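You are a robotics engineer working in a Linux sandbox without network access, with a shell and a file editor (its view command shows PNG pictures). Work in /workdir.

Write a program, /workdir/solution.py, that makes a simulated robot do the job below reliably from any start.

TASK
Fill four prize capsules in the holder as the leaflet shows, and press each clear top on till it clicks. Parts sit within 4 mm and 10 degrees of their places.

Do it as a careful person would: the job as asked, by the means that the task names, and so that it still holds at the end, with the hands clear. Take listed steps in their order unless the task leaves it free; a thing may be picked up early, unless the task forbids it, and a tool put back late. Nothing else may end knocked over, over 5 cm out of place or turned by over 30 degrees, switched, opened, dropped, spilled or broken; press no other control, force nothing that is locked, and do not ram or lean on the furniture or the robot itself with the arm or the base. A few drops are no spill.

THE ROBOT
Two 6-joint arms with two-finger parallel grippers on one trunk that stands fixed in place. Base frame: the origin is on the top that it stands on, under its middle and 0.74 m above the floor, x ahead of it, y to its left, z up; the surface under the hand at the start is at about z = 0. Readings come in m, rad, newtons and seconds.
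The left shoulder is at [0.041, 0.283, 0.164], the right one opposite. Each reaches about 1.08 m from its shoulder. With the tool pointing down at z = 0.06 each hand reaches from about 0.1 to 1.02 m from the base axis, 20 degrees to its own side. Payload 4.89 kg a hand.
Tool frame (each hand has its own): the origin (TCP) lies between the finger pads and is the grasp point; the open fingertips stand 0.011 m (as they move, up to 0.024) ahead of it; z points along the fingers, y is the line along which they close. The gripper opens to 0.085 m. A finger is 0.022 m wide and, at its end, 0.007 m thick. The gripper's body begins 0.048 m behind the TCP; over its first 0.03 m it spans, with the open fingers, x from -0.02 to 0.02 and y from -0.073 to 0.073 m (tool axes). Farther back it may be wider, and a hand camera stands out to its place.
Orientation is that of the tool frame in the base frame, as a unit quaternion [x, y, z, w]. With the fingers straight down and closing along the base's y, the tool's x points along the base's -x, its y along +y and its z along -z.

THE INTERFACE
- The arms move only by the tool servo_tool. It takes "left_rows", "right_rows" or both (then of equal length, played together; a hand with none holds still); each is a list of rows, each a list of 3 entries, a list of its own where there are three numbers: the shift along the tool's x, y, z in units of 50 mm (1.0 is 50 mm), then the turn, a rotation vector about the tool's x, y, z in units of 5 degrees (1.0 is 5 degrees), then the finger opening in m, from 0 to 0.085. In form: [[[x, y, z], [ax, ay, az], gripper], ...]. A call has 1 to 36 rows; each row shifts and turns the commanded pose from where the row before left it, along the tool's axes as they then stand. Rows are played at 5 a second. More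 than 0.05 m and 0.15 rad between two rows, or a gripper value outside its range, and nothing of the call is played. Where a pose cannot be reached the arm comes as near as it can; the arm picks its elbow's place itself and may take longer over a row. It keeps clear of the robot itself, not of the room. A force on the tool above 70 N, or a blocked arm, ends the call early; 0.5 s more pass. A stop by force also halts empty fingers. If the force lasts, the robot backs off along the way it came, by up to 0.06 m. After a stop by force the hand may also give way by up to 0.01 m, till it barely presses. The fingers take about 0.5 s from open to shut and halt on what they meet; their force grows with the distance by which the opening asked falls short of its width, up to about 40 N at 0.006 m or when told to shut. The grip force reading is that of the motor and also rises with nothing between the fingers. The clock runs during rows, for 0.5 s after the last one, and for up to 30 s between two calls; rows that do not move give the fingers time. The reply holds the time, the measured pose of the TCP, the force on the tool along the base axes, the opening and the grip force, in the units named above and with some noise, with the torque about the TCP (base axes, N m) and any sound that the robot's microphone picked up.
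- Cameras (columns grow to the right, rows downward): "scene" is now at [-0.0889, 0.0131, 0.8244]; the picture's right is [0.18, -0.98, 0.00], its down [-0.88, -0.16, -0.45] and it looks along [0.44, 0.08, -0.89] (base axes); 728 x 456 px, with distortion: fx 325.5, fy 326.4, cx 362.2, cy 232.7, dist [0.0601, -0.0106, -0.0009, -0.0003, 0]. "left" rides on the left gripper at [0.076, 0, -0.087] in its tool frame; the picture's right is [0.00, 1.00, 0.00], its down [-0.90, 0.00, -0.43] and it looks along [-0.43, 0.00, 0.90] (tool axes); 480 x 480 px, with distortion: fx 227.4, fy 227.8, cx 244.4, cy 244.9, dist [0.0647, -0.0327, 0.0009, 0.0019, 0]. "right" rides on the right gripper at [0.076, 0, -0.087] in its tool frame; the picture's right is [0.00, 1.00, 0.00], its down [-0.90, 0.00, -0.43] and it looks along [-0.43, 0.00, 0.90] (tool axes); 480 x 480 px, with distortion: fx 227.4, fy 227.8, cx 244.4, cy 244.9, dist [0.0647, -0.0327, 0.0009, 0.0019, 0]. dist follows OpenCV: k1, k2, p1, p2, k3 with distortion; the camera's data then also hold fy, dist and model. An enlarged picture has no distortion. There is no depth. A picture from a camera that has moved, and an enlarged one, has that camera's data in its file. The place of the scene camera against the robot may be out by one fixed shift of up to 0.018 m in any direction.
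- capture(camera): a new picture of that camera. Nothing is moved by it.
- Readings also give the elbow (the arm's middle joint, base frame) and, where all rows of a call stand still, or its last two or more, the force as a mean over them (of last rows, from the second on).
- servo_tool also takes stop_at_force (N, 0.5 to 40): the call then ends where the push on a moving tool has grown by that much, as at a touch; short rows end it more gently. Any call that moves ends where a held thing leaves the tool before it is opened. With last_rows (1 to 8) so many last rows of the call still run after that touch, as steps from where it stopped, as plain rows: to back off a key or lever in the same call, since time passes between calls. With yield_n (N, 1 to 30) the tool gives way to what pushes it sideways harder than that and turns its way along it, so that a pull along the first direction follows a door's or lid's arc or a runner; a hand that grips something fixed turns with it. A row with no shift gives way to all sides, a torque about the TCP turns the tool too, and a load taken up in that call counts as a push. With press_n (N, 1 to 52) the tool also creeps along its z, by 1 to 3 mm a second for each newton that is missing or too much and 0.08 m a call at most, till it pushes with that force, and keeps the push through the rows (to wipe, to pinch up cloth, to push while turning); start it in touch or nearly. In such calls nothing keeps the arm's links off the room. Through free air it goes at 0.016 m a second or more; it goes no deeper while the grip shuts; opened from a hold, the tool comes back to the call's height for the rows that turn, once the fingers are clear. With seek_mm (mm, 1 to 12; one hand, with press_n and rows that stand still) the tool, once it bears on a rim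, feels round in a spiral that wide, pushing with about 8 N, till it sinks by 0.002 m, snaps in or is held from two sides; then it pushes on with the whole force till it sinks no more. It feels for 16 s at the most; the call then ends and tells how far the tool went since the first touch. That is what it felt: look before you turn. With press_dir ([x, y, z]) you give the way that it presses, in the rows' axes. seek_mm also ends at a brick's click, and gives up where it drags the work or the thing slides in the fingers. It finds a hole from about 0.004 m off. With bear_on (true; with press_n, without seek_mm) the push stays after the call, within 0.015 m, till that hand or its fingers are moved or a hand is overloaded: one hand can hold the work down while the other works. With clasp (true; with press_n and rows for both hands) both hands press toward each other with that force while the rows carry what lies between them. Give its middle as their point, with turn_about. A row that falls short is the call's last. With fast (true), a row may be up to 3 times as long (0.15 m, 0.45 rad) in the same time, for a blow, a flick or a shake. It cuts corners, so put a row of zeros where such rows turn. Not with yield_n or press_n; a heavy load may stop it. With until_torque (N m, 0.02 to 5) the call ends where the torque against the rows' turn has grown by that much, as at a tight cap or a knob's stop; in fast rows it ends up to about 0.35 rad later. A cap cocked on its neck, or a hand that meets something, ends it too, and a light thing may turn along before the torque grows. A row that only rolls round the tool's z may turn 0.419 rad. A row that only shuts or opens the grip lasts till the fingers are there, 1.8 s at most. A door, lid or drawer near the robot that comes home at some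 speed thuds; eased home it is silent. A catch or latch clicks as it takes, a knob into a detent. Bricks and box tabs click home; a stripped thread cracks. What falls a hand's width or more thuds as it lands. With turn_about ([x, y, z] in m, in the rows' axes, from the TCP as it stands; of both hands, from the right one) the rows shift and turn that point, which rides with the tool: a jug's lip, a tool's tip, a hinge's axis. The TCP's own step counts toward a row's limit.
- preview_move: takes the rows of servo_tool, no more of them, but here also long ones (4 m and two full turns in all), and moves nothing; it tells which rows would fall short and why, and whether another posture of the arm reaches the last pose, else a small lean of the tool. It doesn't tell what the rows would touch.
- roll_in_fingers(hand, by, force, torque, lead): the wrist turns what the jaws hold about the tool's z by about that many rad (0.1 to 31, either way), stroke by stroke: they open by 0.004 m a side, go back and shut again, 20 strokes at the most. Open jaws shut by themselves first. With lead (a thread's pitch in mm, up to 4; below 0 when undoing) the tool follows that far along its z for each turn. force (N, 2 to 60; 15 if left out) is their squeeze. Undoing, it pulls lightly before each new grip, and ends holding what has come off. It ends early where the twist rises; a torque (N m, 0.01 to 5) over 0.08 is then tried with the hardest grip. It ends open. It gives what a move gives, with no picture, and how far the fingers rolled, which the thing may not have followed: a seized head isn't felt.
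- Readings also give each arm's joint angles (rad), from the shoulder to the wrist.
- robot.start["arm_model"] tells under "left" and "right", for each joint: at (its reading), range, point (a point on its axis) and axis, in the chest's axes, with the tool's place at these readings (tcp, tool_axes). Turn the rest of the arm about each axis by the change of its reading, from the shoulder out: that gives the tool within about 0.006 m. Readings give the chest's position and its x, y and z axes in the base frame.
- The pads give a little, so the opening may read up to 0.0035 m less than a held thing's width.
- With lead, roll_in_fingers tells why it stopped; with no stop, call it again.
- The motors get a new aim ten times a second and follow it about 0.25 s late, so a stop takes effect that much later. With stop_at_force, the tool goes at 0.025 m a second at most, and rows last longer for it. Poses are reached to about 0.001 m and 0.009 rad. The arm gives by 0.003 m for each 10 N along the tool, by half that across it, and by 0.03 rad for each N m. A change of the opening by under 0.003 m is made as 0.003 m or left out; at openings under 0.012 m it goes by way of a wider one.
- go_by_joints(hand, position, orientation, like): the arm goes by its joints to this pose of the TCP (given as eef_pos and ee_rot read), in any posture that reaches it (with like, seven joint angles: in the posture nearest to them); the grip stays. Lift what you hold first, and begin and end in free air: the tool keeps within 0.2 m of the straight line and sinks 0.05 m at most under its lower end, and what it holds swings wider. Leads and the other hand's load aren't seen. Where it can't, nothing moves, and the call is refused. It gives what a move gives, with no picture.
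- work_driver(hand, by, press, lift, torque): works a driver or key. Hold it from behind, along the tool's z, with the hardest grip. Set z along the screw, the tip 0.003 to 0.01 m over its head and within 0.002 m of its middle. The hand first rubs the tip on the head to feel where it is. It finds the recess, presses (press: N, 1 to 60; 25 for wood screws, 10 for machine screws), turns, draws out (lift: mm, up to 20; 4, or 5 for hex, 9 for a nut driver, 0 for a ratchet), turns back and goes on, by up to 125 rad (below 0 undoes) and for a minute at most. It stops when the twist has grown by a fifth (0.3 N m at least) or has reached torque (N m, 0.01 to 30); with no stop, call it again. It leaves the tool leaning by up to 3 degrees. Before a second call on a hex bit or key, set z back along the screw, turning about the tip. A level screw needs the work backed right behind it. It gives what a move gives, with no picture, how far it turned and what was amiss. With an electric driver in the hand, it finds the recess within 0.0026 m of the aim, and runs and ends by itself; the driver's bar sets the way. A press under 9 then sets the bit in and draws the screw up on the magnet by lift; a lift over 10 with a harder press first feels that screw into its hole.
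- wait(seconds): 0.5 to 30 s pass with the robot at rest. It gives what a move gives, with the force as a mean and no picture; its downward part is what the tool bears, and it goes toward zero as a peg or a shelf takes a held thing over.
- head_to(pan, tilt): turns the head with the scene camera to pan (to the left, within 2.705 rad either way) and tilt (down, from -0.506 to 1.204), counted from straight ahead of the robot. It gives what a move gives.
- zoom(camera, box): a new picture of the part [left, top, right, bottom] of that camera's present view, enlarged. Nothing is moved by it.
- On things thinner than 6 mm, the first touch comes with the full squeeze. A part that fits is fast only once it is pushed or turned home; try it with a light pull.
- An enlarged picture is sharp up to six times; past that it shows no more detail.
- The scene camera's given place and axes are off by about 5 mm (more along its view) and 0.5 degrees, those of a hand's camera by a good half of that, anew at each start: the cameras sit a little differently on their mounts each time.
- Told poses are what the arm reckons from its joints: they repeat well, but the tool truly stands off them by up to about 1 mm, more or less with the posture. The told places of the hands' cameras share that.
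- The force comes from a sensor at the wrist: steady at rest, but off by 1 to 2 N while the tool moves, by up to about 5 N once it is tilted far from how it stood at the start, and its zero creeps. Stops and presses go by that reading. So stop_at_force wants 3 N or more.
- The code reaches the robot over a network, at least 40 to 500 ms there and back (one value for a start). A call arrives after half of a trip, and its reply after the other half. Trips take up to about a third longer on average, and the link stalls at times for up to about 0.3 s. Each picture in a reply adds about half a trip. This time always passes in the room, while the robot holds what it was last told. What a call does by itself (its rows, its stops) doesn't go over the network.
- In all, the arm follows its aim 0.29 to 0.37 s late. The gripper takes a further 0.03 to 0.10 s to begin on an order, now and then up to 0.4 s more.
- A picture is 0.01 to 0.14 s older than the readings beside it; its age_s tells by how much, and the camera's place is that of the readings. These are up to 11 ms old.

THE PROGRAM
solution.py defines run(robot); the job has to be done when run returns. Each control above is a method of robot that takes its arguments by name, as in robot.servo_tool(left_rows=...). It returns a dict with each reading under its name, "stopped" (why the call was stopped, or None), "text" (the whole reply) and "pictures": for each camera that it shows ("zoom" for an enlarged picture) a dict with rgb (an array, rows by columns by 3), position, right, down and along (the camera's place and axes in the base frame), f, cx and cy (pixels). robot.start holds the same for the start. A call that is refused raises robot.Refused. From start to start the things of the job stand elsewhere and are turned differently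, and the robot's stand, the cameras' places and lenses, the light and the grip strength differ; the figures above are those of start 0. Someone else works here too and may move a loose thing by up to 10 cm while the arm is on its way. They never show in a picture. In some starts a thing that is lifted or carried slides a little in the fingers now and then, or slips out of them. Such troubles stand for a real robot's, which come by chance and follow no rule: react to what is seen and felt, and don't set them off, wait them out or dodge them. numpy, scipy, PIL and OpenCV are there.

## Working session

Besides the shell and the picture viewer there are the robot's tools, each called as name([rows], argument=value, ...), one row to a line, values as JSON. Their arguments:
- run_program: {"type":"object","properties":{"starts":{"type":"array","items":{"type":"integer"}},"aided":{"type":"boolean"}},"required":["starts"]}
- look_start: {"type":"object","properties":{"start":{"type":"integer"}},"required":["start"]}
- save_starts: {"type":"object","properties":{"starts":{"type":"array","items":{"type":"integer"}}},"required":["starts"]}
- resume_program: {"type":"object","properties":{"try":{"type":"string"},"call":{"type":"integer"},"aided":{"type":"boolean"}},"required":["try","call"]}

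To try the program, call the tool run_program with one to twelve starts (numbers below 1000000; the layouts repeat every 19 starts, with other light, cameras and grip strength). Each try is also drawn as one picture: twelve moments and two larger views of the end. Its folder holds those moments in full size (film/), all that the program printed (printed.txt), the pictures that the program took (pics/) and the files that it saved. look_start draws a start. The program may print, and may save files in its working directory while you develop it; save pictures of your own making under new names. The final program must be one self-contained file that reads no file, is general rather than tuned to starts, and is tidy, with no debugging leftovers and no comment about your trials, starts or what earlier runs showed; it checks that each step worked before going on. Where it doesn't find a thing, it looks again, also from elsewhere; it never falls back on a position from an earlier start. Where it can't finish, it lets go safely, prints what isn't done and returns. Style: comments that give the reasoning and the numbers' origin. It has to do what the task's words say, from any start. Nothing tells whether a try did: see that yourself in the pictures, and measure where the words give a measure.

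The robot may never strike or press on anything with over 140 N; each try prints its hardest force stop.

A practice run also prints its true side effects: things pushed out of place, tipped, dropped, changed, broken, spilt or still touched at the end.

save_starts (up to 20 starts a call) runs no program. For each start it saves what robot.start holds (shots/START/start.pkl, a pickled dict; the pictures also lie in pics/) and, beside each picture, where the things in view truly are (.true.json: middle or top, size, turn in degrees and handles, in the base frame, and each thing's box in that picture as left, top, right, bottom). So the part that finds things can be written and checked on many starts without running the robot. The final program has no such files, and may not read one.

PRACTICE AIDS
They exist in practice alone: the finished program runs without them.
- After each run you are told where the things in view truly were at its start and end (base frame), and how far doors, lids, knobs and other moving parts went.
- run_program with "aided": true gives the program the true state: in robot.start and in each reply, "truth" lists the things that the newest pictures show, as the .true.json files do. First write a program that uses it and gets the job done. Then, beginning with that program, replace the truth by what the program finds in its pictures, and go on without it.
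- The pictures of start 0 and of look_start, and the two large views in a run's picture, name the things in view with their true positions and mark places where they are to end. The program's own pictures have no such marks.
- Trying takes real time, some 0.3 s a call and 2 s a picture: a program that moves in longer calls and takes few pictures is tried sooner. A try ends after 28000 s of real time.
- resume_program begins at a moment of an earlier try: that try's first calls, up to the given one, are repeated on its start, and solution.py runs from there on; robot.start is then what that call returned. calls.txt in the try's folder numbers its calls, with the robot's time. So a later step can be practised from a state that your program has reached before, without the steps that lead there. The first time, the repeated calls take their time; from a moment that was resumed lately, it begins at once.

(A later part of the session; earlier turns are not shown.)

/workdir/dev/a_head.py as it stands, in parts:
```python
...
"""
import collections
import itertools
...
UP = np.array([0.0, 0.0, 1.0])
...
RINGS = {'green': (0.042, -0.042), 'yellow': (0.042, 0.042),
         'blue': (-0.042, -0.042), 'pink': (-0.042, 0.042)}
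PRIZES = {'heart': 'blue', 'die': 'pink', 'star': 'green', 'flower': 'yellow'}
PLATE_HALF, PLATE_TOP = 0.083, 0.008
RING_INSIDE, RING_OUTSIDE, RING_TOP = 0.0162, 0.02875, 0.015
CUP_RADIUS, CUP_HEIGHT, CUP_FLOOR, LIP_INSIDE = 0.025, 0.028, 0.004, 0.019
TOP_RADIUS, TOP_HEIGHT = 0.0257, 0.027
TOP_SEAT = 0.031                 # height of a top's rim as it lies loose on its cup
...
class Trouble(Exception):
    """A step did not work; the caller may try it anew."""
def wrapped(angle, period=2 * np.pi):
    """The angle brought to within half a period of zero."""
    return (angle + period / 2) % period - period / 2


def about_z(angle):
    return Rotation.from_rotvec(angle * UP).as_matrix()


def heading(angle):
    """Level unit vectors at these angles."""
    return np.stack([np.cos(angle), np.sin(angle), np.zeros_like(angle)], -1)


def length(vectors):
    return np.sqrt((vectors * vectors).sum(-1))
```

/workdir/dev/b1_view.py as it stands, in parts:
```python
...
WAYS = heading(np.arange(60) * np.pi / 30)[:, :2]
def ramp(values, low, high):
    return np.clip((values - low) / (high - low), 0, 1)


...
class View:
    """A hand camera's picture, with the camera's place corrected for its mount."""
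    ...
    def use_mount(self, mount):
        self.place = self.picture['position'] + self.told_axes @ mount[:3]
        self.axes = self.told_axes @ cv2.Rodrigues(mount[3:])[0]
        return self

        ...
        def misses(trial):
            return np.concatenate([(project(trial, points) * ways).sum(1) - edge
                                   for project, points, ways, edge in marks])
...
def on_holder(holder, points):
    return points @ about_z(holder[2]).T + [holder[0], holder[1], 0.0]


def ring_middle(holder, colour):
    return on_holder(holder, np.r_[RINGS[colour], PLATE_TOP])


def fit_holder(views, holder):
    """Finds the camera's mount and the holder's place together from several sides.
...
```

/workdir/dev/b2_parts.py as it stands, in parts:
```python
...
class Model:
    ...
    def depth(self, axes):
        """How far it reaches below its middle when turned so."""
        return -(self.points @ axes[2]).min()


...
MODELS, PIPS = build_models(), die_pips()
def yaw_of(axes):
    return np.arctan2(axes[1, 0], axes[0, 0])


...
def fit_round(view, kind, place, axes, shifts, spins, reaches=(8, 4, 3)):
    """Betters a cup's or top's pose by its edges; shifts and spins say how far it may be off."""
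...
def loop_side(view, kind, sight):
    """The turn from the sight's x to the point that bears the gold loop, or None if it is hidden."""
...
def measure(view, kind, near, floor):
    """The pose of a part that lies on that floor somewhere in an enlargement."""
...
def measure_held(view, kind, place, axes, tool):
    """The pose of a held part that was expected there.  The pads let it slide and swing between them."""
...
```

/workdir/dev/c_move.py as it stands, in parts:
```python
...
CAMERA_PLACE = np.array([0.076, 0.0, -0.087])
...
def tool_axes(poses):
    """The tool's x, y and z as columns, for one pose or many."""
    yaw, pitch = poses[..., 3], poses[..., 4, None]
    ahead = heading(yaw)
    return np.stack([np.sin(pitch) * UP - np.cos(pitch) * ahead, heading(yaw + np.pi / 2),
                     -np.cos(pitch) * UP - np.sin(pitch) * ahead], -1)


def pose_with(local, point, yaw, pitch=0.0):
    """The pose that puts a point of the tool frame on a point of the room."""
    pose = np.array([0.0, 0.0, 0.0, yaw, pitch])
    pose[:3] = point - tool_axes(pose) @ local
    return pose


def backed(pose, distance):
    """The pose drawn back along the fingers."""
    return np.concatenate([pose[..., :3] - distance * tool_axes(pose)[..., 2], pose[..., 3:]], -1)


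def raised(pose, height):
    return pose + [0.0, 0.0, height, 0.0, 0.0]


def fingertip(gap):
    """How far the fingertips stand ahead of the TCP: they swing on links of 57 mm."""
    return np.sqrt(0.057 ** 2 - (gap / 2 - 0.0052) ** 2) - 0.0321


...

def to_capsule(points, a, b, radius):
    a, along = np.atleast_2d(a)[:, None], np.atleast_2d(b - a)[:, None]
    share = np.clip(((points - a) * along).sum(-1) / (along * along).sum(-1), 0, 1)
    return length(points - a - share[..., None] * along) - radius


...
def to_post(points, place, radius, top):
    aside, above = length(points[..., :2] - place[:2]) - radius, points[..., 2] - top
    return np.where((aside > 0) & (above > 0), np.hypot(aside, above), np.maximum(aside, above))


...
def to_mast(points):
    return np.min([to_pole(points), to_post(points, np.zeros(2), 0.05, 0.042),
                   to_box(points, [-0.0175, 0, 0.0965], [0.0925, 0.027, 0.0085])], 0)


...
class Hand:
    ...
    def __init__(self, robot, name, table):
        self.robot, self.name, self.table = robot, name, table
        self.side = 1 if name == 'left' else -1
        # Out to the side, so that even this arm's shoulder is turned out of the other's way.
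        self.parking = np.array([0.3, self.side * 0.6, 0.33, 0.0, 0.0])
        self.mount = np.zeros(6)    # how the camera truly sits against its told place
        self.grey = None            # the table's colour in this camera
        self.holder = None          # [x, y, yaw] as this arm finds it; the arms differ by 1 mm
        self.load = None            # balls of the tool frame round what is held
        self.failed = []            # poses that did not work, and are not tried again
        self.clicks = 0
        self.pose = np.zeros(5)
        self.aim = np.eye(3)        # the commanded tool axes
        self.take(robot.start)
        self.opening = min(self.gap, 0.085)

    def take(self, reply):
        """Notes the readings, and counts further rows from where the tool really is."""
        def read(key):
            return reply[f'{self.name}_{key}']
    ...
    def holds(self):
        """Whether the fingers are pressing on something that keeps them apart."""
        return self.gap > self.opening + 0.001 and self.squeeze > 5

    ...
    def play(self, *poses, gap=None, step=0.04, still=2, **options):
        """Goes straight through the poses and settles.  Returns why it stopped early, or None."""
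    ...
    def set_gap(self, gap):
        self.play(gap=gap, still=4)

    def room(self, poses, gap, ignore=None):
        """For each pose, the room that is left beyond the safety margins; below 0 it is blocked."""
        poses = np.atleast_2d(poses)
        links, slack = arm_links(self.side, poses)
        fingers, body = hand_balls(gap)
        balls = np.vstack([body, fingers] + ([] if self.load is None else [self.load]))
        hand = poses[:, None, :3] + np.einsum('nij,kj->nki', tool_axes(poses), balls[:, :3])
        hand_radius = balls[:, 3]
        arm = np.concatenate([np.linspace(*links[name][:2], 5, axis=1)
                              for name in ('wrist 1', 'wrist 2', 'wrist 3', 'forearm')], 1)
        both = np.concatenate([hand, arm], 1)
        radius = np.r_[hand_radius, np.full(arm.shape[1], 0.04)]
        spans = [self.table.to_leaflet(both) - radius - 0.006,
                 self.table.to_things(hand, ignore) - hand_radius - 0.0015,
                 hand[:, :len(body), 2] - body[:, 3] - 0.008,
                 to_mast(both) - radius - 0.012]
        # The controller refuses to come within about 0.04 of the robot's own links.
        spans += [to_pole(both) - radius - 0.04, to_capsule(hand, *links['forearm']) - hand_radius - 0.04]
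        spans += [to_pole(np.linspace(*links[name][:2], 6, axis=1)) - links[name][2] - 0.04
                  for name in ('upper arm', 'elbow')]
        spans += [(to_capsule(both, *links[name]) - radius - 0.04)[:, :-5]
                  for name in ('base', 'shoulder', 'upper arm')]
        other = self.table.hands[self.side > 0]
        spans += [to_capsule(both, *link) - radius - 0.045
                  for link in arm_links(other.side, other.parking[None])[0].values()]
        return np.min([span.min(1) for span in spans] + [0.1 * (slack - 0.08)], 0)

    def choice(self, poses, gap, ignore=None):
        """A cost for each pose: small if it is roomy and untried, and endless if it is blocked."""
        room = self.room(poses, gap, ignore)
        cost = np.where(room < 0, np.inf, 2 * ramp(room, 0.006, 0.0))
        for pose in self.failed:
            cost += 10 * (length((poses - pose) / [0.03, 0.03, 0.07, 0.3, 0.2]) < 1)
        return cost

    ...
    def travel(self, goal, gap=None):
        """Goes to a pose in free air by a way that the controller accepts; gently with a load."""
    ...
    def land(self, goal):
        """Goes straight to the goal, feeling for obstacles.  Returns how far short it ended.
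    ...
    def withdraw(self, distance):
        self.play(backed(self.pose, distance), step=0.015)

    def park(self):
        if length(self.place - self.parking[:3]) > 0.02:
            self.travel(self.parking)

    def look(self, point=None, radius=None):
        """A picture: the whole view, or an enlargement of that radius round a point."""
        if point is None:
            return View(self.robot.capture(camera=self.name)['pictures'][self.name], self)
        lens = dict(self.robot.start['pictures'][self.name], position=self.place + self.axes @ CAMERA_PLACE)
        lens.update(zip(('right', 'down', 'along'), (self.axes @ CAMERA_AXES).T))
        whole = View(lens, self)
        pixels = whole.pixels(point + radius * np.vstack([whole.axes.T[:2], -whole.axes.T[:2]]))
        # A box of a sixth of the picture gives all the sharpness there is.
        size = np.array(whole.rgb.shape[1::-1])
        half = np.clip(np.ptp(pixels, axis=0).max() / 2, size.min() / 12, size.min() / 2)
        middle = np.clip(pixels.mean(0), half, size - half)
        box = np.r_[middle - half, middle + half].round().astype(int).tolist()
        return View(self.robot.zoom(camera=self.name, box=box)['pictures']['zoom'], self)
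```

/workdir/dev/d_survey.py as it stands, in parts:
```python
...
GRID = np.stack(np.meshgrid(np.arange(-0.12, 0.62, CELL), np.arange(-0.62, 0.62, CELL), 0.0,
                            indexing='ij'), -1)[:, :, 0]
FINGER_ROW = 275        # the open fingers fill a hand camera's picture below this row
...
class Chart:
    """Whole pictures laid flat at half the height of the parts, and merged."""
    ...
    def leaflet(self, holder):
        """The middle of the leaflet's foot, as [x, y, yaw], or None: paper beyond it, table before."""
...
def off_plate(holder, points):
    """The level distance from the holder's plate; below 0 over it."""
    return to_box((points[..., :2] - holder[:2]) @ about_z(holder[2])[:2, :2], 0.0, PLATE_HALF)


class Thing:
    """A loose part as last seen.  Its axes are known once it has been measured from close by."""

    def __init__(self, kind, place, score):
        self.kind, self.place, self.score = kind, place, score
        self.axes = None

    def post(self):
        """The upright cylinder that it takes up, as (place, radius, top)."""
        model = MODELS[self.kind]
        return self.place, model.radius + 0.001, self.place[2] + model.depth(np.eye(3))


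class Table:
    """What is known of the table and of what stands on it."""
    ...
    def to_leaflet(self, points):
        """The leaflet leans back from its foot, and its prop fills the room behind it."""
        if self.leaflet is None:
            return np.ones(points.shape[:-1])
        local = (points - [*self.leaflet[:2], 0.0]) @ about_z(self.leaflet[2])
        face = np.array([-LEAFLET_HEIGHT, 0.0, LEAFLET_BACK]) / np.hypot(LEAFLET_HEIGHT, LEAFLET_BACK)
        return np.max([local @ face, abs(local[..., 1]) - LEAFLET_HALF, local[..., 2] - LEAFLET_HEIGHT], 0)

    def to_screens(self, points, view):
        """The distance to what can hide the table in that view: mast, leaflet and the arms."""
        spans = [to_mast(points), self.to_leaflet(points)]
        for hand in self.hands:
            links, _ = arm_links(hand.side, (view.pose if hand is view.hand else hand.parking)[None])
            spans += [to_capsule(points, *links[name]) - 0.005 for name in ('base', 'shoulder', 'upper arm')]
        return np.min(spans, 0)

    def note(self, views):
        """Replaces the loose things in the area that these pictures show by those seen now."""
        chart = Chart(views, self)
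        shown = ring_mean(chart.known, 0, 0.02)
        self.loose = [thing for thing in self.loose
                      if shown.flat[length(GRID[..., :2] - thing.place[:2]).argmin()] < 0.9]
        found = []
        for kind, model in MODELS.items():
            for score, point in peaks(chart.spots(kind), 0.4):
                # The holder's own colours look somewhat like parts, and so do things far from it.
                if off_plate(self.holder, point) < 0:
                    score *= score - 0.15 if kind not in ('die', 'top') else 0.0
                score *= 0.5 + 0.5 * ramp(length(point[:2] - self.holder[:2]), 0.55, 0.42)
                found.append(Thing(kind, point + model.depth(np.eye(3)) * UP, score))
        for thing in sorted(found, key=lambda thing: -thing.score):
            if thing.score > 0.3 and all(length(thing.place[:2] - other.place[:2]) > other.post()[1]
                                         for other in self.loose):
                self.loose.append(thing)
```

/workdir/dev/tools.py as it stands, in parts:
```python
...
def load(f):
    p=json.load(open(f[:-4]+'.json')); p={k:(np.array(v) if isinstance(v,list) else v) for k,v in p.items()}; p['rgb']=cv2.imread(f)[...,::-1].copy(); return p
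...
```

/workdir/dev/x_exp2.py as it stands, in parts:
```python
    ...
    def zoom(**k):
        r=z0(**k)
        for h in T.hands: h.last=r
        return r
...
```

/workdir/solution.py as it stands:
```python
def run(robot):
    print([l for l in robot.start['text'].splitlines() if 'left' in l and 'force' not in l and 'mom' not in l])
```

```bash
cd /workdir; python3 - <<'E'
s=open('dev/d_survey.py').read()
s=s.replace('''    """A loose part as last seen.  Its axes are known once it has been measured from close by."""

    def __init__(self, kind, place, score):
        self.kind, self.place, self.score = kind, place, score
        self.axes = None

    def post(self):
        """The upright cylinder that it takes up, as (place, radius, top)."""
        model = MODELS[self.kind]
        return self.place, model.radius + 0.001, self.place[2] + model.depth(np.eye(3))
''','''    """A part as last seen: in the base frame, or in the tool's frame while it is held."""

    def __init__(self, kind, place, score):
        self.kind, self.model, self.place, self.score = kind, MODELS[kind], place, score
        self.axes = np.eye(3)
        self.keyed = kind not in ('star', 'flower')     # whether its yaw is known beyond its period

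    def post(self):
        """The upright cylinder that it takes up, as (place, radius, top)."""
        return self.place, self.model.radius + 0.001, self.place[2] + self.model.depth(-self.axes)
''')
s=s.replace('''    def to_screens(self''','''    def posts(self, ignore=None):
        return ([thing.post() for thing in self.loose if thing is not ignore]
                + [(ring_middle(self.holder, colour), TOP_RADIUS, top) for colour, top in self.built.items()])

    def to_things(self, points, ignore=None):
        if self.holder is None:
            return points[..., 2] - 0.06
        rings = [(ring_middle(self.holder, colour), RING_OUTSIDE, RING_TOP) for colour in RINGS]
        return np.min([np.maximum(off_plate(self.holder, points), points[..., 2] - PLATE_TOP)]
                      + [to_post(points, *post) for post in rings + self.posts(ignore)], 0)

    def ring_at(self, place):
        """The colour of the ring that this place is over, or None."""
        return next((colour for colour in RINGS
                     if length((place - ring_middle(self.holder, colour))[:2]) < 0.014), None)

    def floor_under(self, kind, place):
        if self.ring_at(place) in self.built:
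            return TOP_SEAT if kind == 'top' else PLATE_TOP + CUP_FLOOR
        return PLATE_TOP if off_plate(self.holder, place) < 0 else 0.0

    def routes(self, start, goal):
        """Level routes for a load, the best first.  It is not carried over other things needlessly."""
        spots = [on_holder(self.holder, np.array([x, y, 0.0]))[:2]
                 for x, y in itertools.product((-0.125, 0, 0.125), repeat=2) if x or y]
        spots += [(start + goal) / 2 + 0.08 * way for way in WAYS[::15]]
        posts = self.posts()

        def cost(route):
            points = np.linspace(route[:-1], route[1:], 25)
            risk = 1 + 6 * ramp(off_plate(self.holder, points), 0.03, 0.0)
            for place, radius, _ in posts:
                risk += 6 * ramp(length(points - place[:2]) - radius, 0.035, 0.015)
            return length(np.diff(route, axis=0)) @ risk.mean(0) + 0.02 * len(route)
        return sorted((np.array([start, *via, goal]) for count in range(3)
                       for via in itertools.permutations(spots, count)), key=cost)[:30]

    def to_screens(self''')
s=s.replace("found.append(Thing(kind, point + model.depth(np.eye(3)) * UP, score))","""height = self.floor_under(kind, point) + model.depth(np.eye(3))
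                found.append(Thing(kind, point + height * UP, score))""")
s=s.replace("""                # The holder's own colours""","""                if kind in self.built or self.ring_at(point) == PRIZES.get(kind, kind) and kind in self.done:
                    continue
                # The holder's own colours""") if False else s
open('dev/d_survey.py','w').write(s)

s=open('dev/c_move.py').read()
s=s.replace("""        self.load = None            # balls of the tool frame round what is held
""","""        self.load = None            # the thing that is held
""")
s=s.replace("""        balls = np.vstack([body, fingers] + ([] if self.load is None else [self.load]))
""","""        balls = np.vstack([body, fingers] + ([] if self.load is None else [load_balls(self.load)]))
""")
s=s.replace("""def to_capsule(points""",'''def load_balls(thing):
    """A held thing as a wreath of balls that are as thick as it is."""
    half = thing.model.depth(np.eye(3))
    middles = thing.place + (thing.model.radius + 0.002 - half) * heading(np.arange(8) * np.pi / 4) @ thing.axes.T
    return np.column_stack([middles, np.full(8, half)])


def to_capsule(points''')
s=s.replace("""        return View(self.robot.zoom(camera=self.name, box=box)['pictures']['zoom'], self)
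""","""        reply = self.robot.zoom(camera=self.name, box=box)
        self.take(reply)
        return View(reply['pictures']['zoom'], self)
""")
open('dev/c_move.py','w').write(s)
E
cat > dev/e_job.py <<'E'


# ------------------------------------------------------------------ the job

YAWS = np.radians(np.arange(-270, 271, 10))
HOVER = 0.05        # this far short of a grip the part is in the middle of the camera's view
CARRY = 0.042       # the height of a carried part's foot: just over the cups in the holder
LIP = PLATE_TOP + CUP_HEIGHT

# The end is the hand's (yaw, pitch) when it lets go; with no yaw the part goes to the table.
Plan = collections.namedtuple('Plan', 'cost hand grip end')


def in_sight(slant, distance):
    """The point of the tool frame at that distance from the camera and that angle to the fingers."""
    return CAMERA_PLACE + distance * np.array([-np.sin(slant), 0.0, np.cos(slant)])


def open_for(thing):
    """An opening that leaves about 6 mm on each side."""
    return thing.model.width + 0.013


def grip_pose(thing, floor, reach, yaw, pitch):
    """The pose whose fingertips go past the thing's waist by that reach, if the floor allows.

    A leaning finger dips a corner; the thing is then taken nearer to that corner.
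    """
    waist = thing.place + thing.model.waist * thing.axes[:, 2]
    height, dip, level = waist[2] - floor - 0.0018, abs(np.sin(pitch)), np.cos(pitch)
    corner = min(0.011, (height - 0.001 * level) / (dip + 1e-9))
    reach = min(reach, (height - corner * dip) / level)
    return pose_with(np.array([np.sign(pitch) * (corner - 0.011), 0.0, fingertip(thing.model.width) - reach]),
                     waist, yaw, pitch)


def square_yaws(kind, axes):
    """The hand's yaws at which the pads sit square on a part with these axes."""
    if kind not in PRIZES:
        return YAWS
    first, count = yaw_of(axes) + np.pi / 2, {'heart': 2, 'die': 4}.get(kind, 10)
    if abs(axes[2, 2]) < 0.5:       # on edge: closing along its face, so that it can be rolled flat
        first, count = np.arctan2(axes[1, 2], axes[0, 2]), 2
    yaws = first + np.arange(-2 * count, 2 * count) * 2 * np.pi / count
    return yaws[abs(yaws) < 4.8]


class Job:
    """The leaflet's steps.  Only one arm is out at a time, and the other one parked."""

    def __init__(self, robot):
        self.robot, self.table = robot, Table(robot)
        self.hand = self.table.hands[0]
        self.misses = []        # things that were not there when looked at from close by
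        self.cups = {}          # how far each cup stands from the middle of its ring

    def use(self, hand):
        if hand is not self.hand:
            self.hand.park()
            self.hand = hand
        return hand

    # -------------------------------------------------------------- looking about

    def view_pose(self, point, slant, distance, gap, yaw=None, pitch=0.0):
        """A free pose with that point in plain sight, as near to that yaw and pitch as can be."""
        hand = self.hand
        poses = np.array([pose_with(in_sight(slant, distance), point, each, lean)
                          for each in YAWS for lean in pitch + np.array([0, 0.2, -0.2, 0.4, -0.4])])
        cost = (hand.choice(poses, gap) + abs(poses[:, 3] - (hand.pose[3] if yaw is None else yaw))
                + 4 * abs(poses[:, 4] - pitch))
        rays = np.linspace(point, poses[:, :3] + tool_axes(poses) @ CAMERA_PLACE, 15, axis=1)
        cost += 6 * (np.minimum(to_mast(rays), self.table.to_leaflet(rays))[:, 3:].min(1) < 0.02)
        if np.isinf(cost.min()):
            raise Trouble(f'the {hand.name} hand cannot look at {np.round(point, 2)}')
        return poses[cost.argmin()]

    def views_from(self, poses):
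        views = []
        for pose in poses:
            with contextlib.suppress(Trouble):      # the other views make up for one
                self.hand.travel(pose() if callable(pose) else pose, gap=0.085)
                views.append(self.hand.look())
        return views

    def survey(self, turn=0.0):
        """Whole pictures of the table, from four poses of each hand that keep over the leaflet."""
        views = []
        for hand in sorted(self.table.hands, key=lambda hand: hand is not self.hand):
            self.use(hand)
            poses = np.array([[0.3, 0.4, 0.24, turn, 0.45], [0.47, 0.38, 0.27, turn, 0.2],
                              [0.44, 0.1, 0.27, turn, 0.2], [0.24, 0.14, 0.24, turn, 0.45]])
            seen = self.views_from(poses * [1, hand.side, 1, hand.side, 1])
            if not seen:
                raise Trouble(f'the {hand.name} hand cannot get over the table')
            if hand.grey is None:
                hand.grey = np.median([view.rgb[:FINGER_ROW] for view in seen], (0, 1, 2))
            views += seen
        return views

    def look_over(self, point, yaw=None):
        """A whole picture of the 15 cm round a point."""
        self.hand.travel(self.view_pose(np.r_[point[:2], 0.0], 0.12, 0.27, 0.085, yaw), gap=0.085)
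        return self.hand.look()

    def comb(self):
        """Pictures from lower down and from other sides than those of the survey."""
        views = []
        for hand in sorted(self.table.hands, key=lambda hand: hand is not self.hand):
            self.use(hand)
            for x, y in ((0.2, 0.5), (0.45, 0.45), (0.4, 0.15), (0.15, 0.25), (0.0, 0.18), (0.12, 0.03)):
                with contextlib.suppress(Trouble):
                    views.append(self.look_over([x, hand.side * y], -hand.side * 1.2))
        return views

    def calibrate(self):
        """Looks at the empty holder from four sides, to place it and to correct the camera."""
        hand, middle = self.hand, on_holder(self.table.holder, PLATE_TOP * UP)
        for turn in (0.0, 0.5):
            views = []
            for yaw, slant, pitch in ((-2.0, 0.1, 0.0), (-0.7, 0.22, 0.3), (0.6, 0.1, 0.0), (1.9, 0.22, 0.2)):
                with contextlib.suppress(Trouble):
                    hand.travel(self.view_pose(middle, slant, 0.2, 0.085, hand.side * (yaw + turn), pitch))
                    views.append(hand.look(middle, 0.1))
            if len(views) >= 3:
                holder, mount, share = fit_holder(views, self.table.holder)
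                if share > 0.7:
                    hand.holder, hand.mount, self.table.holder = holder, mount, holder
                    return
        raise Trouble(f'the {hand.name} camera cannot be calibrated on the holder')

    def prepare(self):
        table, views = self.table, []
        for hand in table.hands:
            # The hands start over the leaflet: first up, then out to the sides.
            hand.play(np.r_[hand.place[:2], 0.36, 0.0, 0.0], hand.parking)
        for turn in (0.0, -0.5, 0.5):
            views += self.survey(turn)
            chart = Chart(views, table)
            table.holder = chart.holder()
            table.leaflet = None if table.holder is None else chart.leaflet(table.holder)
            if table.leaflet is not None:
                break
        else:
            raise Trouble('the holder and the leaflet are not both to be seen')
        for hand in sorted(table.hands, key=lambda hand: hand is not self.hand):
            self.use(hand)
            self.calibrate()
        table.note([view.use_mount(view.hand.mount) for view in views])

    def find(self, kind, colour):
        """The likeliest thing of that kind, and of the tops the nearest to that ring."""
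        ring = ring_middle(self.table.holder, colour)

        def belief(thing):
            doubts = sum(miss.kind == kind and length(miss.place - thing.place) < 0.02 for miss in self.misses)
            return min(thing.score, 0.8) * 0.6 ** doubts
        for search, least in ((None, 0.45), (self.survey, 0.3), (self.comb, 0.0)):
            if search:
                self.table.note(search())
            things = [thing for thing in self.table.loose if thing.kind == kind and belief(thing) > least]
            if things:
                return max(things, key=lambda thing: belief(thing) - 0.3 * length(thing.place - ring))
        raise Trouble(f'no {kind} is to be seen')

    def inspect(self, thing):
        """Measures a loose thing from where the hand is."""
        table, kind = self.table, thing.kind
        view = self.hand.look(thing.place, thing.model.radius + 0.018)
        sight = measure(view, kind, thing.place, table.floor_under(kind, thing.place))
        if sight.quality < 0.45:
            table.loose.remove(thing)
            self.misses.append(thing)
            raise Trouble(f'the {kind} is not where it was seen')
        if kind in ('star', 'flower') and sight.axes[2, 2] > 0.9:
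            turn = None if table.ring_at(sight.place) else loop_side(view, kind, sight)
            change = yaw_of(thing.axes) - yaw_of(sight.axes)
            if turn is None and thing.keyed and length(sight.place - thing.place) < 0.005:
                turn = change - wrapped(change, thing.model.period)
            thing.keyed = turn is not None
            sight = sight._replace(axes=sight.axes @ about_z(turn or 0.0))
        thing.place, thing.axes, thing.score = sight.place, sight.axes, 1.0
        table.loose = [other for other in table.loose
                       if other is thing or length((other.place - thing.place)[:2]) > 0.015]
        return view

    # -------------------------------------------------------------- moving parts

    def grips(self, hand, thing, yaws, pitches, reach):
        """Poses for gripping a thing, and what each costs."""
        floor = thing.place[2] - thing.model.depth(thing.axes)
        poses = np.array([grip_pose(thing, floor, reach, yaw, pitch) for yaw in yaws for pitch in pitches])
        cost = sum(hand.choice(backed(poses, back), open_for(thing), thing) for back in (0, HOVER)) / 2
        # Changing arms takes time, and an arm works best on its own side.
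        return poses, (cost + 0.3 * abs(poses[:, 3] - hand.pose[3]) + (hand is not self.hand)
                       + 12 * max(0.0, -hand.side * thing.place[1] - 0.05))

    def goal(self, hand, kind, colour):
        """Where the part's middle is let go over that ring.

        Open fingers don't fit into a cup: they hold a prize by its upper 6 mm and stop
        1.5 mm over the lip, from where it settles on the cup's floor.
        """
        half = MODELS[kind].depth(np.eye(3))
        height = LIP + 0.0075 - half if kind in PRIZES else half + (TOP_SEAT if kind == 'top' else PLATE_TOP)
        shift = self.cups[colour] if kind == 'top' else 0.0
        return np.r_[ring_middle(hand.holder, colour)[:2] + shift, height]

    def direct_plan(self, hand, thing, colour):
        """An upright grip that takes the thing straight to its place."""
        kind, model = thing.kind, thing.model
        reach = 0.006 - model.depth(np.eye(3)) if kind in PRIZES else 0.0095
        grips, cost = self.grips(hand, thing, square_yaws(kind, thing.axes), [0.0], reach)
        yaws = square_yaws(kind, about_z(hand.holder[2]))
        tcp = self.goal(hand, kind, colour) + (grips[0, 2] - thing.place[2] + 0.002) * UP
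        turns = yaws - grips[:, 3:4]
        cost = cost[:, None] + 0.2 * abs(turns) + hand.choice(
            np.array([np.r_[tcp, yaw, 0.0] for yaw in yaws]), open_for(thing), thing)
        if kind in PRIZES:
            miss = turns + yaw_of(thing.axes) - hand.holder[2]
            cost[abs(wrapped(miss, 2 * np.pi if thing.keyed else model.period)) > 0.01] = np.inf
        first, last = np.unravel_index(cost.argmin(), cost.shape)
        return Plan(cost.min(), hand, grips[first], (yaws[last], 0.0))

    def aside_plan(self, hand, thing):
        """A grip, leaning if need be, to set the thing down in the open, rolled over if it is tumbled."""
        square = square_yaws(thing.kind, thing.axes)
        reach = 0.004 if thing.kind in PRIZES else 0.0095
        plans = []
        for yaws, extra in ((square, 0.0), (YAWS, 2.0)):
            grips, cost = self.grips(hand, thing, yaws, np.arange(-0.8, 0.81, 0.2), reach)
            cost = cost + extra + 4 * abs(grips[:, 4])
            plans.append(Plan(cost.min() + 8, hand, grips[cost.argmin()], (None, grips[cost.argmin(), 4])))
        if thing.axes[2, 2] < 0.5 and thing.place[2] - thing.model.depth(thing.axes) < 0.001:
            # Gripped at one lean and let go at the other, it turns by 75 degrees and tips the rest.
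            for first, last in ((0.75, -0.55), (-0.55, 0.75)):
                grips, cost = self.grips(hand, thing, square, [first], 0.001)
                ends = tool_axes(np.column_stack([grips[:, :4], np.full(len(grips), last)]))
                rises = np.einsum('nj,nij,i->n', ends[:, 2], tool_axes(grips), thing.axes[:, 2])
                cost[rises < thing.axes[2, 2] + 0.5] = np.inf
                plans.append(Plan(cost.min(), hand, grips[cost.argmin()], (None, last)))
        return min(plans, key=lambda plan: plan.cost)

    def approach(self, thing, colour):
        """Plans and looks by turns, till the hand hovers over the grip that it is going to take."""
        start = self.hand.pose
        for looks in range(7):
            plans = [self.aside_plan(hand, thing) for hand in self.table.hands]
            if colour and thing.axes[2, 2] > 0.9:
                plans += [self.direct_plan(hand, thing, colour) for hand in self.table.hands]
            plan = min(plans, key=lambda plan: plan.cost)
            if np.isinf(plan.cost):
                return None
            hand, hover = plan.hand, backed(plan.grip, HOVER)
            if looks in (1, 2) and not thing.keyed and thing.axes[2, 2] > 0.9:
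                # The prize hides its own loop: look down on it from another side.
                hand, hover = self.hand, self.view_pose(thing.place, 0.2, 0.15, open_for(thing),
                                                        start[3] + (1.5 if looks == 1 else -1.5))
            elif looks and hand is self.hand and length((hand.pose - hover) / [0.01, 0.01, 0.01, 0.25, 0.1]) < 1:
                return plan
            self.use(hand).travel(hover, gap=open_for(thing))
            self.inspect(thing)
        raise Trouble(f'the {thing.kind} does not look the same twice')

    def pick(self, thing, grip):
        hand, model = self.hand, thing.model
        hand.play(backed(grip, 0.036))
        if hand.land(grip) > 0.003:
            hand.failed.append(grip)
            raise Trouble(f'the fingers met something on their way to the {thing.kind}')
        hand.set_gap(model.width - 0.004)
        if not hand.holds() or not -0.004 < hand.gap - model.width < 0.008:
            raise Trouble(f'the fingers missed the {thing.kind}')
        rise = max(0.015, CARRY - (thing.place[2] - model.depth(thing.axes)))
        self.table.loose.remove(thing)
        # Closing has drawn it into the middle between the pads.
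        thing.place, thing.axes = (thing.place - hand.place) @ hand.axes * [1, 0, 1], hand.axes.T @ thing.axes
        hand.load = thing
        lifts = np.array([raised(backed(hand.pose, back), rise - back * np.cos(grip[4])) for back in (0, 0.025, 0.05)])
        hand.play(raised(hand.pose, 0.006), lifts[(hand.room(lifts, hand.gap) > 0).argmax()], step=0.012)
        self.check_load()

    def check_load(self):
        """Makes sure that the part is still held, and measures how."""
        hand, thing = self.hand, self.hand.load
        place, axes = hand.place + hand.axes @ thing.place, hand.axes @ thing.axes
        view = hand.holds() and hand.look(place, thing.model.radius + 0.012)
        if not hand.holds():
            raise Trouble(f'the {thing.kind} slipped out of the fingers')
        sight = measure_held(view, thing.kind, place, axes, hand.axes)
        if sight.quality > 0.45:
            thing.place, thing.axes = (sight.place - hand.place) @ hand.axes, hand.axes.T @ sight.axes

    def put(self, pose):
        """Lowers the load to that pose, or till it touches.  Returns how far short it ended."""
        self.hand.play(raised(pose, max(0.009, self.hand.place[2] - pose[2] - 0.005)), step=0.01)
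        short = self.hand.land(pose)
        if not self.hand.holds():
            raise Trouble(f'the {self.hand.load.kind} slipped out of the fingers')
        return short

    def let_go(self):
        hand, thing = self.hand, self.hand.load
        thing.place, thing.axes, hand.load = hand.place + hand.axes @ thing.place, hand.axes @ thing.axes, None
        # It comes to rest on whichever side is nearest to lying flat.
        side = abs(thing.axes[2]).argmax()
        down = thing.axes[:, side] * np.sign(thing.axes[2, side])
        thing.axes = Rotation.align_vectors([UP], [down])[0].as_matrix() @ thing.axes
        thing.place[2] = self.table.floor_under(thing.kind, thing.place) + thing.model.depth(thing.axes)
        self.table.loose.append(thing)
        hand.set_gap(hand.gap + (0.008 if thing.kind in PRIZES else 0.012))
        hand.withdraw(0.025 if hand.place[2] > 0.055 and thing.kind in PRIZES else HOVER)

    def set_aside(self, pitch):
        """Sets the load down at that lean, on an open spot from where it can be taken in any way."""
        hand, thing, table = self.hand, self.hand.load, self.table
        spots = GRID[::14, ::14].reshape(-1, 3)
        spots = spots[(table.to_things(spots) > 0.065) & (table.to_leaflet(spots) > 0.06) & (spots[:, 0] > 0.1)]
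        far = length(spots[:, :2] - hand.place[:2]) + length(spots[:, :2] - table.holder[:2])
        hand.load = None
        choices = []
        for spot, distance in sorted(zip(spots, far), key=lambda entry: entry[1])[:80]:
            blocked = hand.room(np.array([np.r_[spot[:2], 0.025, yaw, 0.0] for yaw in YAWS[9:45:2]]), 0.064) < 0
            poses = np.array([pose_with(thing.place, spot, yaw, pitch) for yaw in YAWS])
            axes = tool_axes(poses)
            lowest = fingertip(hand.gap) * np.cos(pitch) + 0.011 * abs(np.sin(pitch))
            poses[:, 2] = max(poses[0, 2] + thing.model.depth(axes[0] @ thing.axes) - 0.001, lowest + 0.001)
            cost = (hand.choice(poses, open_for(thing)) + hand.choice(backed(poses, HOVER), open_for(thing))
                    + hand.choice(raised(poses, CARRY), hand.gap) + 0.3 * abs(YAWS - hand.pose[3]))
            if thing.kind in PRIZES:
                cost += 0.6 * abs(wrapped(np.array([yaw_of(each @ thing.axes) for each in axes]) - table.holder[2]))
            choices.append((cost.min() + 8 * blocked.mean() + 8 * distance, poses[cost.argmin()]))
        hand.load = thing
        cost, pose = min(choices, key=lambda entry: entry[0], default=(np.inf, None))
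        if np.isinf(cost):
            raise Trouble(f'there is no room to set the {thing.kind} down')
        hand.travel(raised(pose, CARRY))
        self.put(pose)
        self.let_go()

    def set_in(self, colour, yaw):
        """Puts the load in its place on that ring.  Returns False if it is held too crookedly."""
        hand, thing = self.hand, self.hand.load
        goal = self.goal(hand, thing.kind, colour)
        hand.travel(pose_with(thing.place, np.r_[goal[:2], CARRY + thing.model.depth(np.eye(3))], yaw))
        self.check_load()
        if (hand.axes @ thing.axes)[2, 2] < np.cos(0.2):
            return False
        if thing.kind in PRIZES:
            yaw += wrapped(hand.holder[2] - yaw_of(hand.axes @ thing.axes), thing.model.period)
            pose = pose_with(thing.place, goal, yaw)
            pose[2] = LIP + 0.0015 + fingertip(hand.gap)
            self.put(pose)
        else:
            # Aimed a little too deep, it ends in touch even if it has slid in the fingers.
            self.put(pose_with(thing.place, goal - 0.0015 * UP, yaw))
        self.let_go()
        return True

    def bring(self, thing, colour=None):
        """Moves a thing to that ring, or to a better place on the table where that cannot be done at once."""
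        plan = self.approach(thing, colour)
        if plan is None:
            others = [other for other in self.table.loose if other is not thing
                      and length(other.place - thing.place) < 0.09 and not self.table.ring_at(other.place)]
            if not colour or not others:
                raise Trouble(f'there is no way to grip the {thing.kind}')
            self.bring(min(others, key=lambda other: length(other.place - thing.place)))
            return
        self.pick(thing, plan.grip)
        yaw, pitch = plan.end
        if yaw is None or not self.set_in(colour, yaw):
            self.set_aside(pitch)

    # -------------------------------------------------------------- the leaflet's steps
    # Each does what comes next for its part, and returns True once the result is checked.

    def cup_offset(self, view, colour):
        """How far the cup stands from the middle of its ring, or None if none stands upright there."""
        middle = ring_middle(self.hand.holder, colour) + CUP_HEIGHT / 2 * UP
        sight = fit_round(view, colour, middle, np.eye(3), 0.003 * np.eye(3)[:2], 0.03 * np.eye(3)[:2], (24, 12, 5, 3))
        return (sight.place - middle)[:2] if sight.quality > 0.5 and sight.axes[2, 2] > np.cos(0.1) else None

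    def seat_cup(self, colour):
        cup = self.find(colour, colour)
        if self.table.ring_at(cup.place) == colour:
            self.hand.travel(self.view_pose(cup.place, 0.3, 0.15, self.hand.gap))
            offset = self.cup_offset(self.hand.look(cup.place, 0.036), colour)
            if offset is not None and length(offset) < 0.002:
                self.table.loose.remove(cup)
                self.table.built[colour], self.cups[colour] = LIP, offset
                return True
        self.bring(cup, colour)
        return False

    def nudge(self, middle, offset, turn):
        """Drags a prize in its cup by bearing on it with the shut fingertips.

        They have 2 mm of play each way inside the lip.  The hand turns about its own axis,
        which swings the prize's offset round as well; the stroke allows for that.
        """
        hand, spin = self.hand, about_z(turn)[:2, :2]
        stroke = -2 * np.linalg.solve(np.eye(2) + spin, spin @ offset)
        stroke *= min(1.0, 0.004 / length(stroke))
        starts = np.array([np.r_[middle[:2] - stroke / 2, LIP + 0.008 + fingertip(0), yaw, 0.0] for yaw in YAWS])
        cost = (hand.choice(starts, 0.0) + hand.choice(starts + [0, 0, 0, turn, 0], 0.0)
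                + abs(YAWS - hand.pose[3]))
        start = starts[cost.argmin()]
        hand.travel(start, gap=0.0)
        if hand.land(np.r_[start[:2], middle[2] + 0.0015 + fingertip(0), start[3:]]) < 0.003:
            hand.play(still=3, press_n=4)
            hand.play(hand.pose + np.r_[stroke, 0.0, turn, 0.0], step=0.002, press_n=4)
        hand.play(np.r_[hand.pose[:2], start[2], hand.pose[3:]], step=0.01)

    def fill_cup(self, kind):
        colour = PRIZES[kind]
        prize = self.find(kind, colour)
        if self.table.ring_at(prize.place) != colour:
            self.bring(prize, colour)
            return False
        hand = self.hand
        ring = ring_middle(hand.holder, colour)
        for strokes in range(10):
            # From straight above, the ceiling lights would glare on the prize's face.
            hand.travel(self.view_pose(ring + 0.012 * UP, 0.25, 0.15, 0.0), gap=0.0)
            cup = self.cup_offset(self.inspect(prize), colour)
            if cup is not None:
                self.cups[colour] = cup
            offset = (prize.place - ring)[:2]
            turn = wrapped(hand.holder[2] - yaw_of(prize.axes), prize.model.period)
            if prize.axes[2, 2] < 0.9:
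                raise Trouble(f'the {kind} lies tumbled in its cup')
            # Allowed are 4 mm and 10 degrees; the rest is kept for errors of measurement.
            leeway = 1.0 if strokes < 4 else 1.6
            if length(offset) < 0.0015 * leeway and abs(turn) < np.radians(4) * leeway:
                self.table.loose.remove(prize)
                return True
            self.nudge(np.r_[ring[:2], prize.post()[2]], offset, turn)
        raise Trouble(f'the {kind} will not stay in the middle of its cup')

    def close_capsule(self, colour):
        top = self.find('top', colour)
        if self.table.ring_at(top.place) != colour:
            clicks = sum(hand.clicks for hand in self.table.hands)
            self.bring(top, colour)
            if self.table.ring_at(top.place) != colour:
                return False
        else:
            clicks = sum(hand.clicks for hand in self.table.hands)
        hand = self.hand
        apex = self.goal(hand, 'top', colour) + TOP_HEIGHT / 2 * UP
        poses = np.array([np.r_[apex + (0.012 + fingertip(0)) * UP, yaw, 0.0] for yaw in YAWS])
        above = poses[(hand.choice(poses, 0.0) + abs(YAWS - hand.pose[3])).argmin()]
        hand.travel(above, gap=0.0)
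        hand.land(raised(above, -0.013))
        # A top that has caught on the cup's lip stands some 4 mm too high.
        if hand.place[2] - fingertip(0) < apex[2] + 0.002:
            for force in (15, 30, 42, 52):
                if sum(each.clicks for each in self.table.hands) == clicks:
                    hand.play(still=7, press_n=force)
        hand.play(raised(above, 0.02), step=0.01)
        if sum(each.clicks for each in self.table.hands) == clicks:
            self.bring(top, colour)
            return False
        self.table.loose.remove(top)
        self.table.built[colour] = apex[2]
        return True

    def recover(self):
        """Lets go of what is held, gets clear, and looks what has become of the things near by."""
        hand = self.hand
        if hand.load is not None and hand.holds():
            with contextlib.suppress(Trouble):
                self.set_aside(hand.pose[4])
        if hand.load is not None and hand.holds():
            hand.land(raised(hand.pose, -hand.place[2]))
            self.let_go()
        hand.load = None
        point = hand.place
        if hand.opening > 0.01 and hand.place[2] < 0.05:
            hand.set_gap(min(0.085, hand.gap + 0.012))
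        if hand.place[2] < 0.07:
            hand.withdraw(0.04)
        with contextlib.suppress(Trouble):
            self.table.note([self.look_over(point)])

    def persist(self, step, part):
        """Repeats a step till it is done, recovering from what goes wrong on the way."""
        for _ in range(14):
            try:
                if step(part):
                    return
            except (Trouble, self.robot.Refused) as trouble:
                print(f'{part}: {trouble}')
                self.recover()
        raise Trouble('it did not work in 14 attempts')


def run(robot):
    job = Job(robot)
    steps = ([(job.seat_cup, colour, f'the {colour} cup on its ring') for colour in RINGS]
             + [(job.fill_cup, kind, f'the {kind} in the {colour} cup') for kind, colour in PRIZES.items()]
             + [(job.close_capsule, colour, f'a top clicked on the {colour} cup') for colour in RINGS])
    try:
        job.prepare()
        while steps:
            job.persist(*steps[0][:2])
            steps.pop(0)
        print('All four capsules are filled and closed.')
    except (Trouble, robot.Refused) as trouble:
        print(f'Stopped: {trouble}.  Not done: {"; ".join(words for _, _, words in steps)}.')
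    with contextlib.suppress(Trouble, robot.Refused):
        job.hand.park()
E
sed -i 's/^import collections$/import collections\nimport contextlib/' dev/a_head.py
cat > dev/z_debug.py <<'E'


# ================================================================== DEV ONLY
import pickle as _pickle, time as _time, traceback as _tb
_LAST = {}
_REC = []
_run = run


def _things():
    t = _LAST.get('truth')
    return [] if t is None else (t['things'] if isinstance(t, dict) else t)


def _true(kind, place):
    name = 'cup' if kind in RINGS else 'dice' if kind == 'die' else kind
    c = [a for a in _things() if name in a['name']]
    return min(c, key=lambda a: length(np.array(a['centre']) - place)) if c else None


def _diff(kind, place, axes):
    t = _true(kind, place)
    if t is None:
        return 'no truth'
    c = np.array(t['centre']); c[2] = np.mean(t['foot_top_z'])
    s = ''
    if kind in PRIZES:
        y = np.radians(t['yaw'] + 90)
        if kind in ('star', 'flower') and t['tilt'] < 20:
            c = c - 0.0011 * heading(np.array(y))
        s = f' yaw {np.degrees(wrapped(yaw_of(axes) - y)):.0f}'
    return f'err {np.round((place - c) * 1e3, 1).tolist()}{s} tilt {np.degrees(np.arccos(np.clip(axes[2, 2], -1, 1))):.0f}/{t["tilt"]}'


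def _say(*a):
    print(f'[{_LAST.get("n", 0)} {_LAST.get("time_s", 0):.0f}s]', *a)


def _keep(tag, view, *args):
    pic = {k: v for k, v in view.picture.items() if k != 'rgb'}
    _REC.append((tag, _LAST['n'], view.hand.name, view.hand.mount, view.hand.grey, view.hand.holder, pic, args, _things()))


def _wrap(name, after):
    old = globals()[name]

    def new(*a, **k):
        r = old(*a, **k)
        after(r, *a)
        return r
    globals()[name] = new


def _m(r, view, kind, near, floor):
    _keep('lie', view, kind, near, floor); _say(' lie', kind, view.hand.name[0], np.round(r.place, 3).tolist(), f'q {r.quality:.2f}', _diff(kind, r.place, r.axes))


def _h(r, view, kind, place, axes, tool):
    _keep('held', view, kind, place, axes, tool); _say(' held', kind, f'q {r.quality:.2f} moved', np.round((r.place - place) @ tool * 1e3, 1).tolist(), _diff(kind, r.place, r.axes), f'gap {view.hand.gap:.4f} {view.hand.squeeze}')


_wrap('measure', _m); _wrap('measure_held', _h)
_wrap('fit_holder', lambda r, v, h: _say('cal', v[0].hand.name, len(v), np.round(r[0], 4).tolist(), np.round(r[1] * 1e3, 1).tolist(), round(r[2], 2)))


def _method(cls, name, after=None, before=None):
    old = getattr(cls, name)

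    def new(self, *a, **k):
        if before:
            before(self, *a)
        r = old(self, *a, **k)
        if after:
            after(self, r, *a)
        return r
    setattr(cls, name, new)


def _c(self, r, view, colour):
    _keep('cup', view, colour); m = ring_middle(self.hand.holder, colour) + CUP_HEIGHT / 2 * UP
    _say(' cup', colour, None if r is None else np.round(r * 1e3, 1).tolist(), _diff(colour, m + np.r_[(0, 0) if r is None else r, 0], np.eye(3)))


_method(Job, 'cup_offset', _c)
_method(Job, 'pick', before=lambda s, t, g: _say('pick', t.kind, s.hand.name, np.round(g, 3).tolist()))
_method(Job, 'put', lambda s, r, p: _say(' put short', round(r * 1e3, 1), np.round((s.hand.place - p[:3]) * 1e3, 1).tolist(), np.round(p, 3).tolist()))
_method(Job, 'set_aside', before=lambda s, p: _say(' aside', round(p, 2)))
_method(Job, 'nudge', before=lambda s, m, o, t: _say(' nudge', np.round(o * 1e3, 1).tolist(), round(np.degrees(t))))
_method(Job, 'recover', before=lambda s: _say('RECOVER', np.round(s.hand.pose, 3).tolist(), _LAST.get('stop')))
_method(Table, 'note', lambda s, r, v: _say('note', len(v), ' '.join(f'{t.kind}({t.place[0]:.2f},{t.place[1]:.2f}){t.score:.1f}' for t in s.loose)))


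class _Robot:
    def __init__(self, robot):
        self._r, self.start, self.Refused = robot, robot.start, robot.Refused

    def __getattr__(self, name):
        def call(**k):
            r = getattr(self._r, name)(**k)
            _LAST['n'] = _LAST.get('n', 0) + 1
            if name in ('zoom', 'capture'):
                _LAST['truth'] = r.get('truth')
            _LAST['time_s'] = r.get('time_s', _LAST.get('time_s', 0))
            if name == 'servo_tool':
                _LAST['stop'] = (r['stopped'] or '')[:90]
                side = 'left' if 'left_rows' in k else 'right'
                if k.get('press_n', 0) > 10 or (r['stopped'] and 'stop_at_force' not in k):
                    _say('  servo', {a: b for a, b in k.items() if 'rows' not in a}, _LAST['stop'], r[side + '_eef_pos'], r[side + '_force'])
            for line in r['text'].splitlines():
                if line.startswith('heard') or 'fall short' in line or 'out of reach' in line:
                    _say('  TEXT', line[:150])
            return r
        return call


def run(robot):
    try:
        _run(_Robot(robot))
    except Exception:
        print(_tb.format_exc()[-1500:])
    _say('end')
    _pickle.dump(_REC, open('rec.pkl', 'wb'))
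E
cat > dev/build.sh <<'E'
#!/bin/bash
cd /workdir/dev
cat a_head.py b1_view.py b2_parts.py c_move.py d_survey.py e_job.py > ../solution.py
[ "$1" = final ] || cat z_debug.py >> ../solution.py
python3 -c "import ast;ast.parse(open('/workdir/solution.py').read())"
E
chmod +x dev/build.sh; dev/build.sh; wc -l solution.py; python3 -m pyflakes solution.py 2>&1 | head
```

```text
1624 solution.py
python3.13: No module named pyflakes
```

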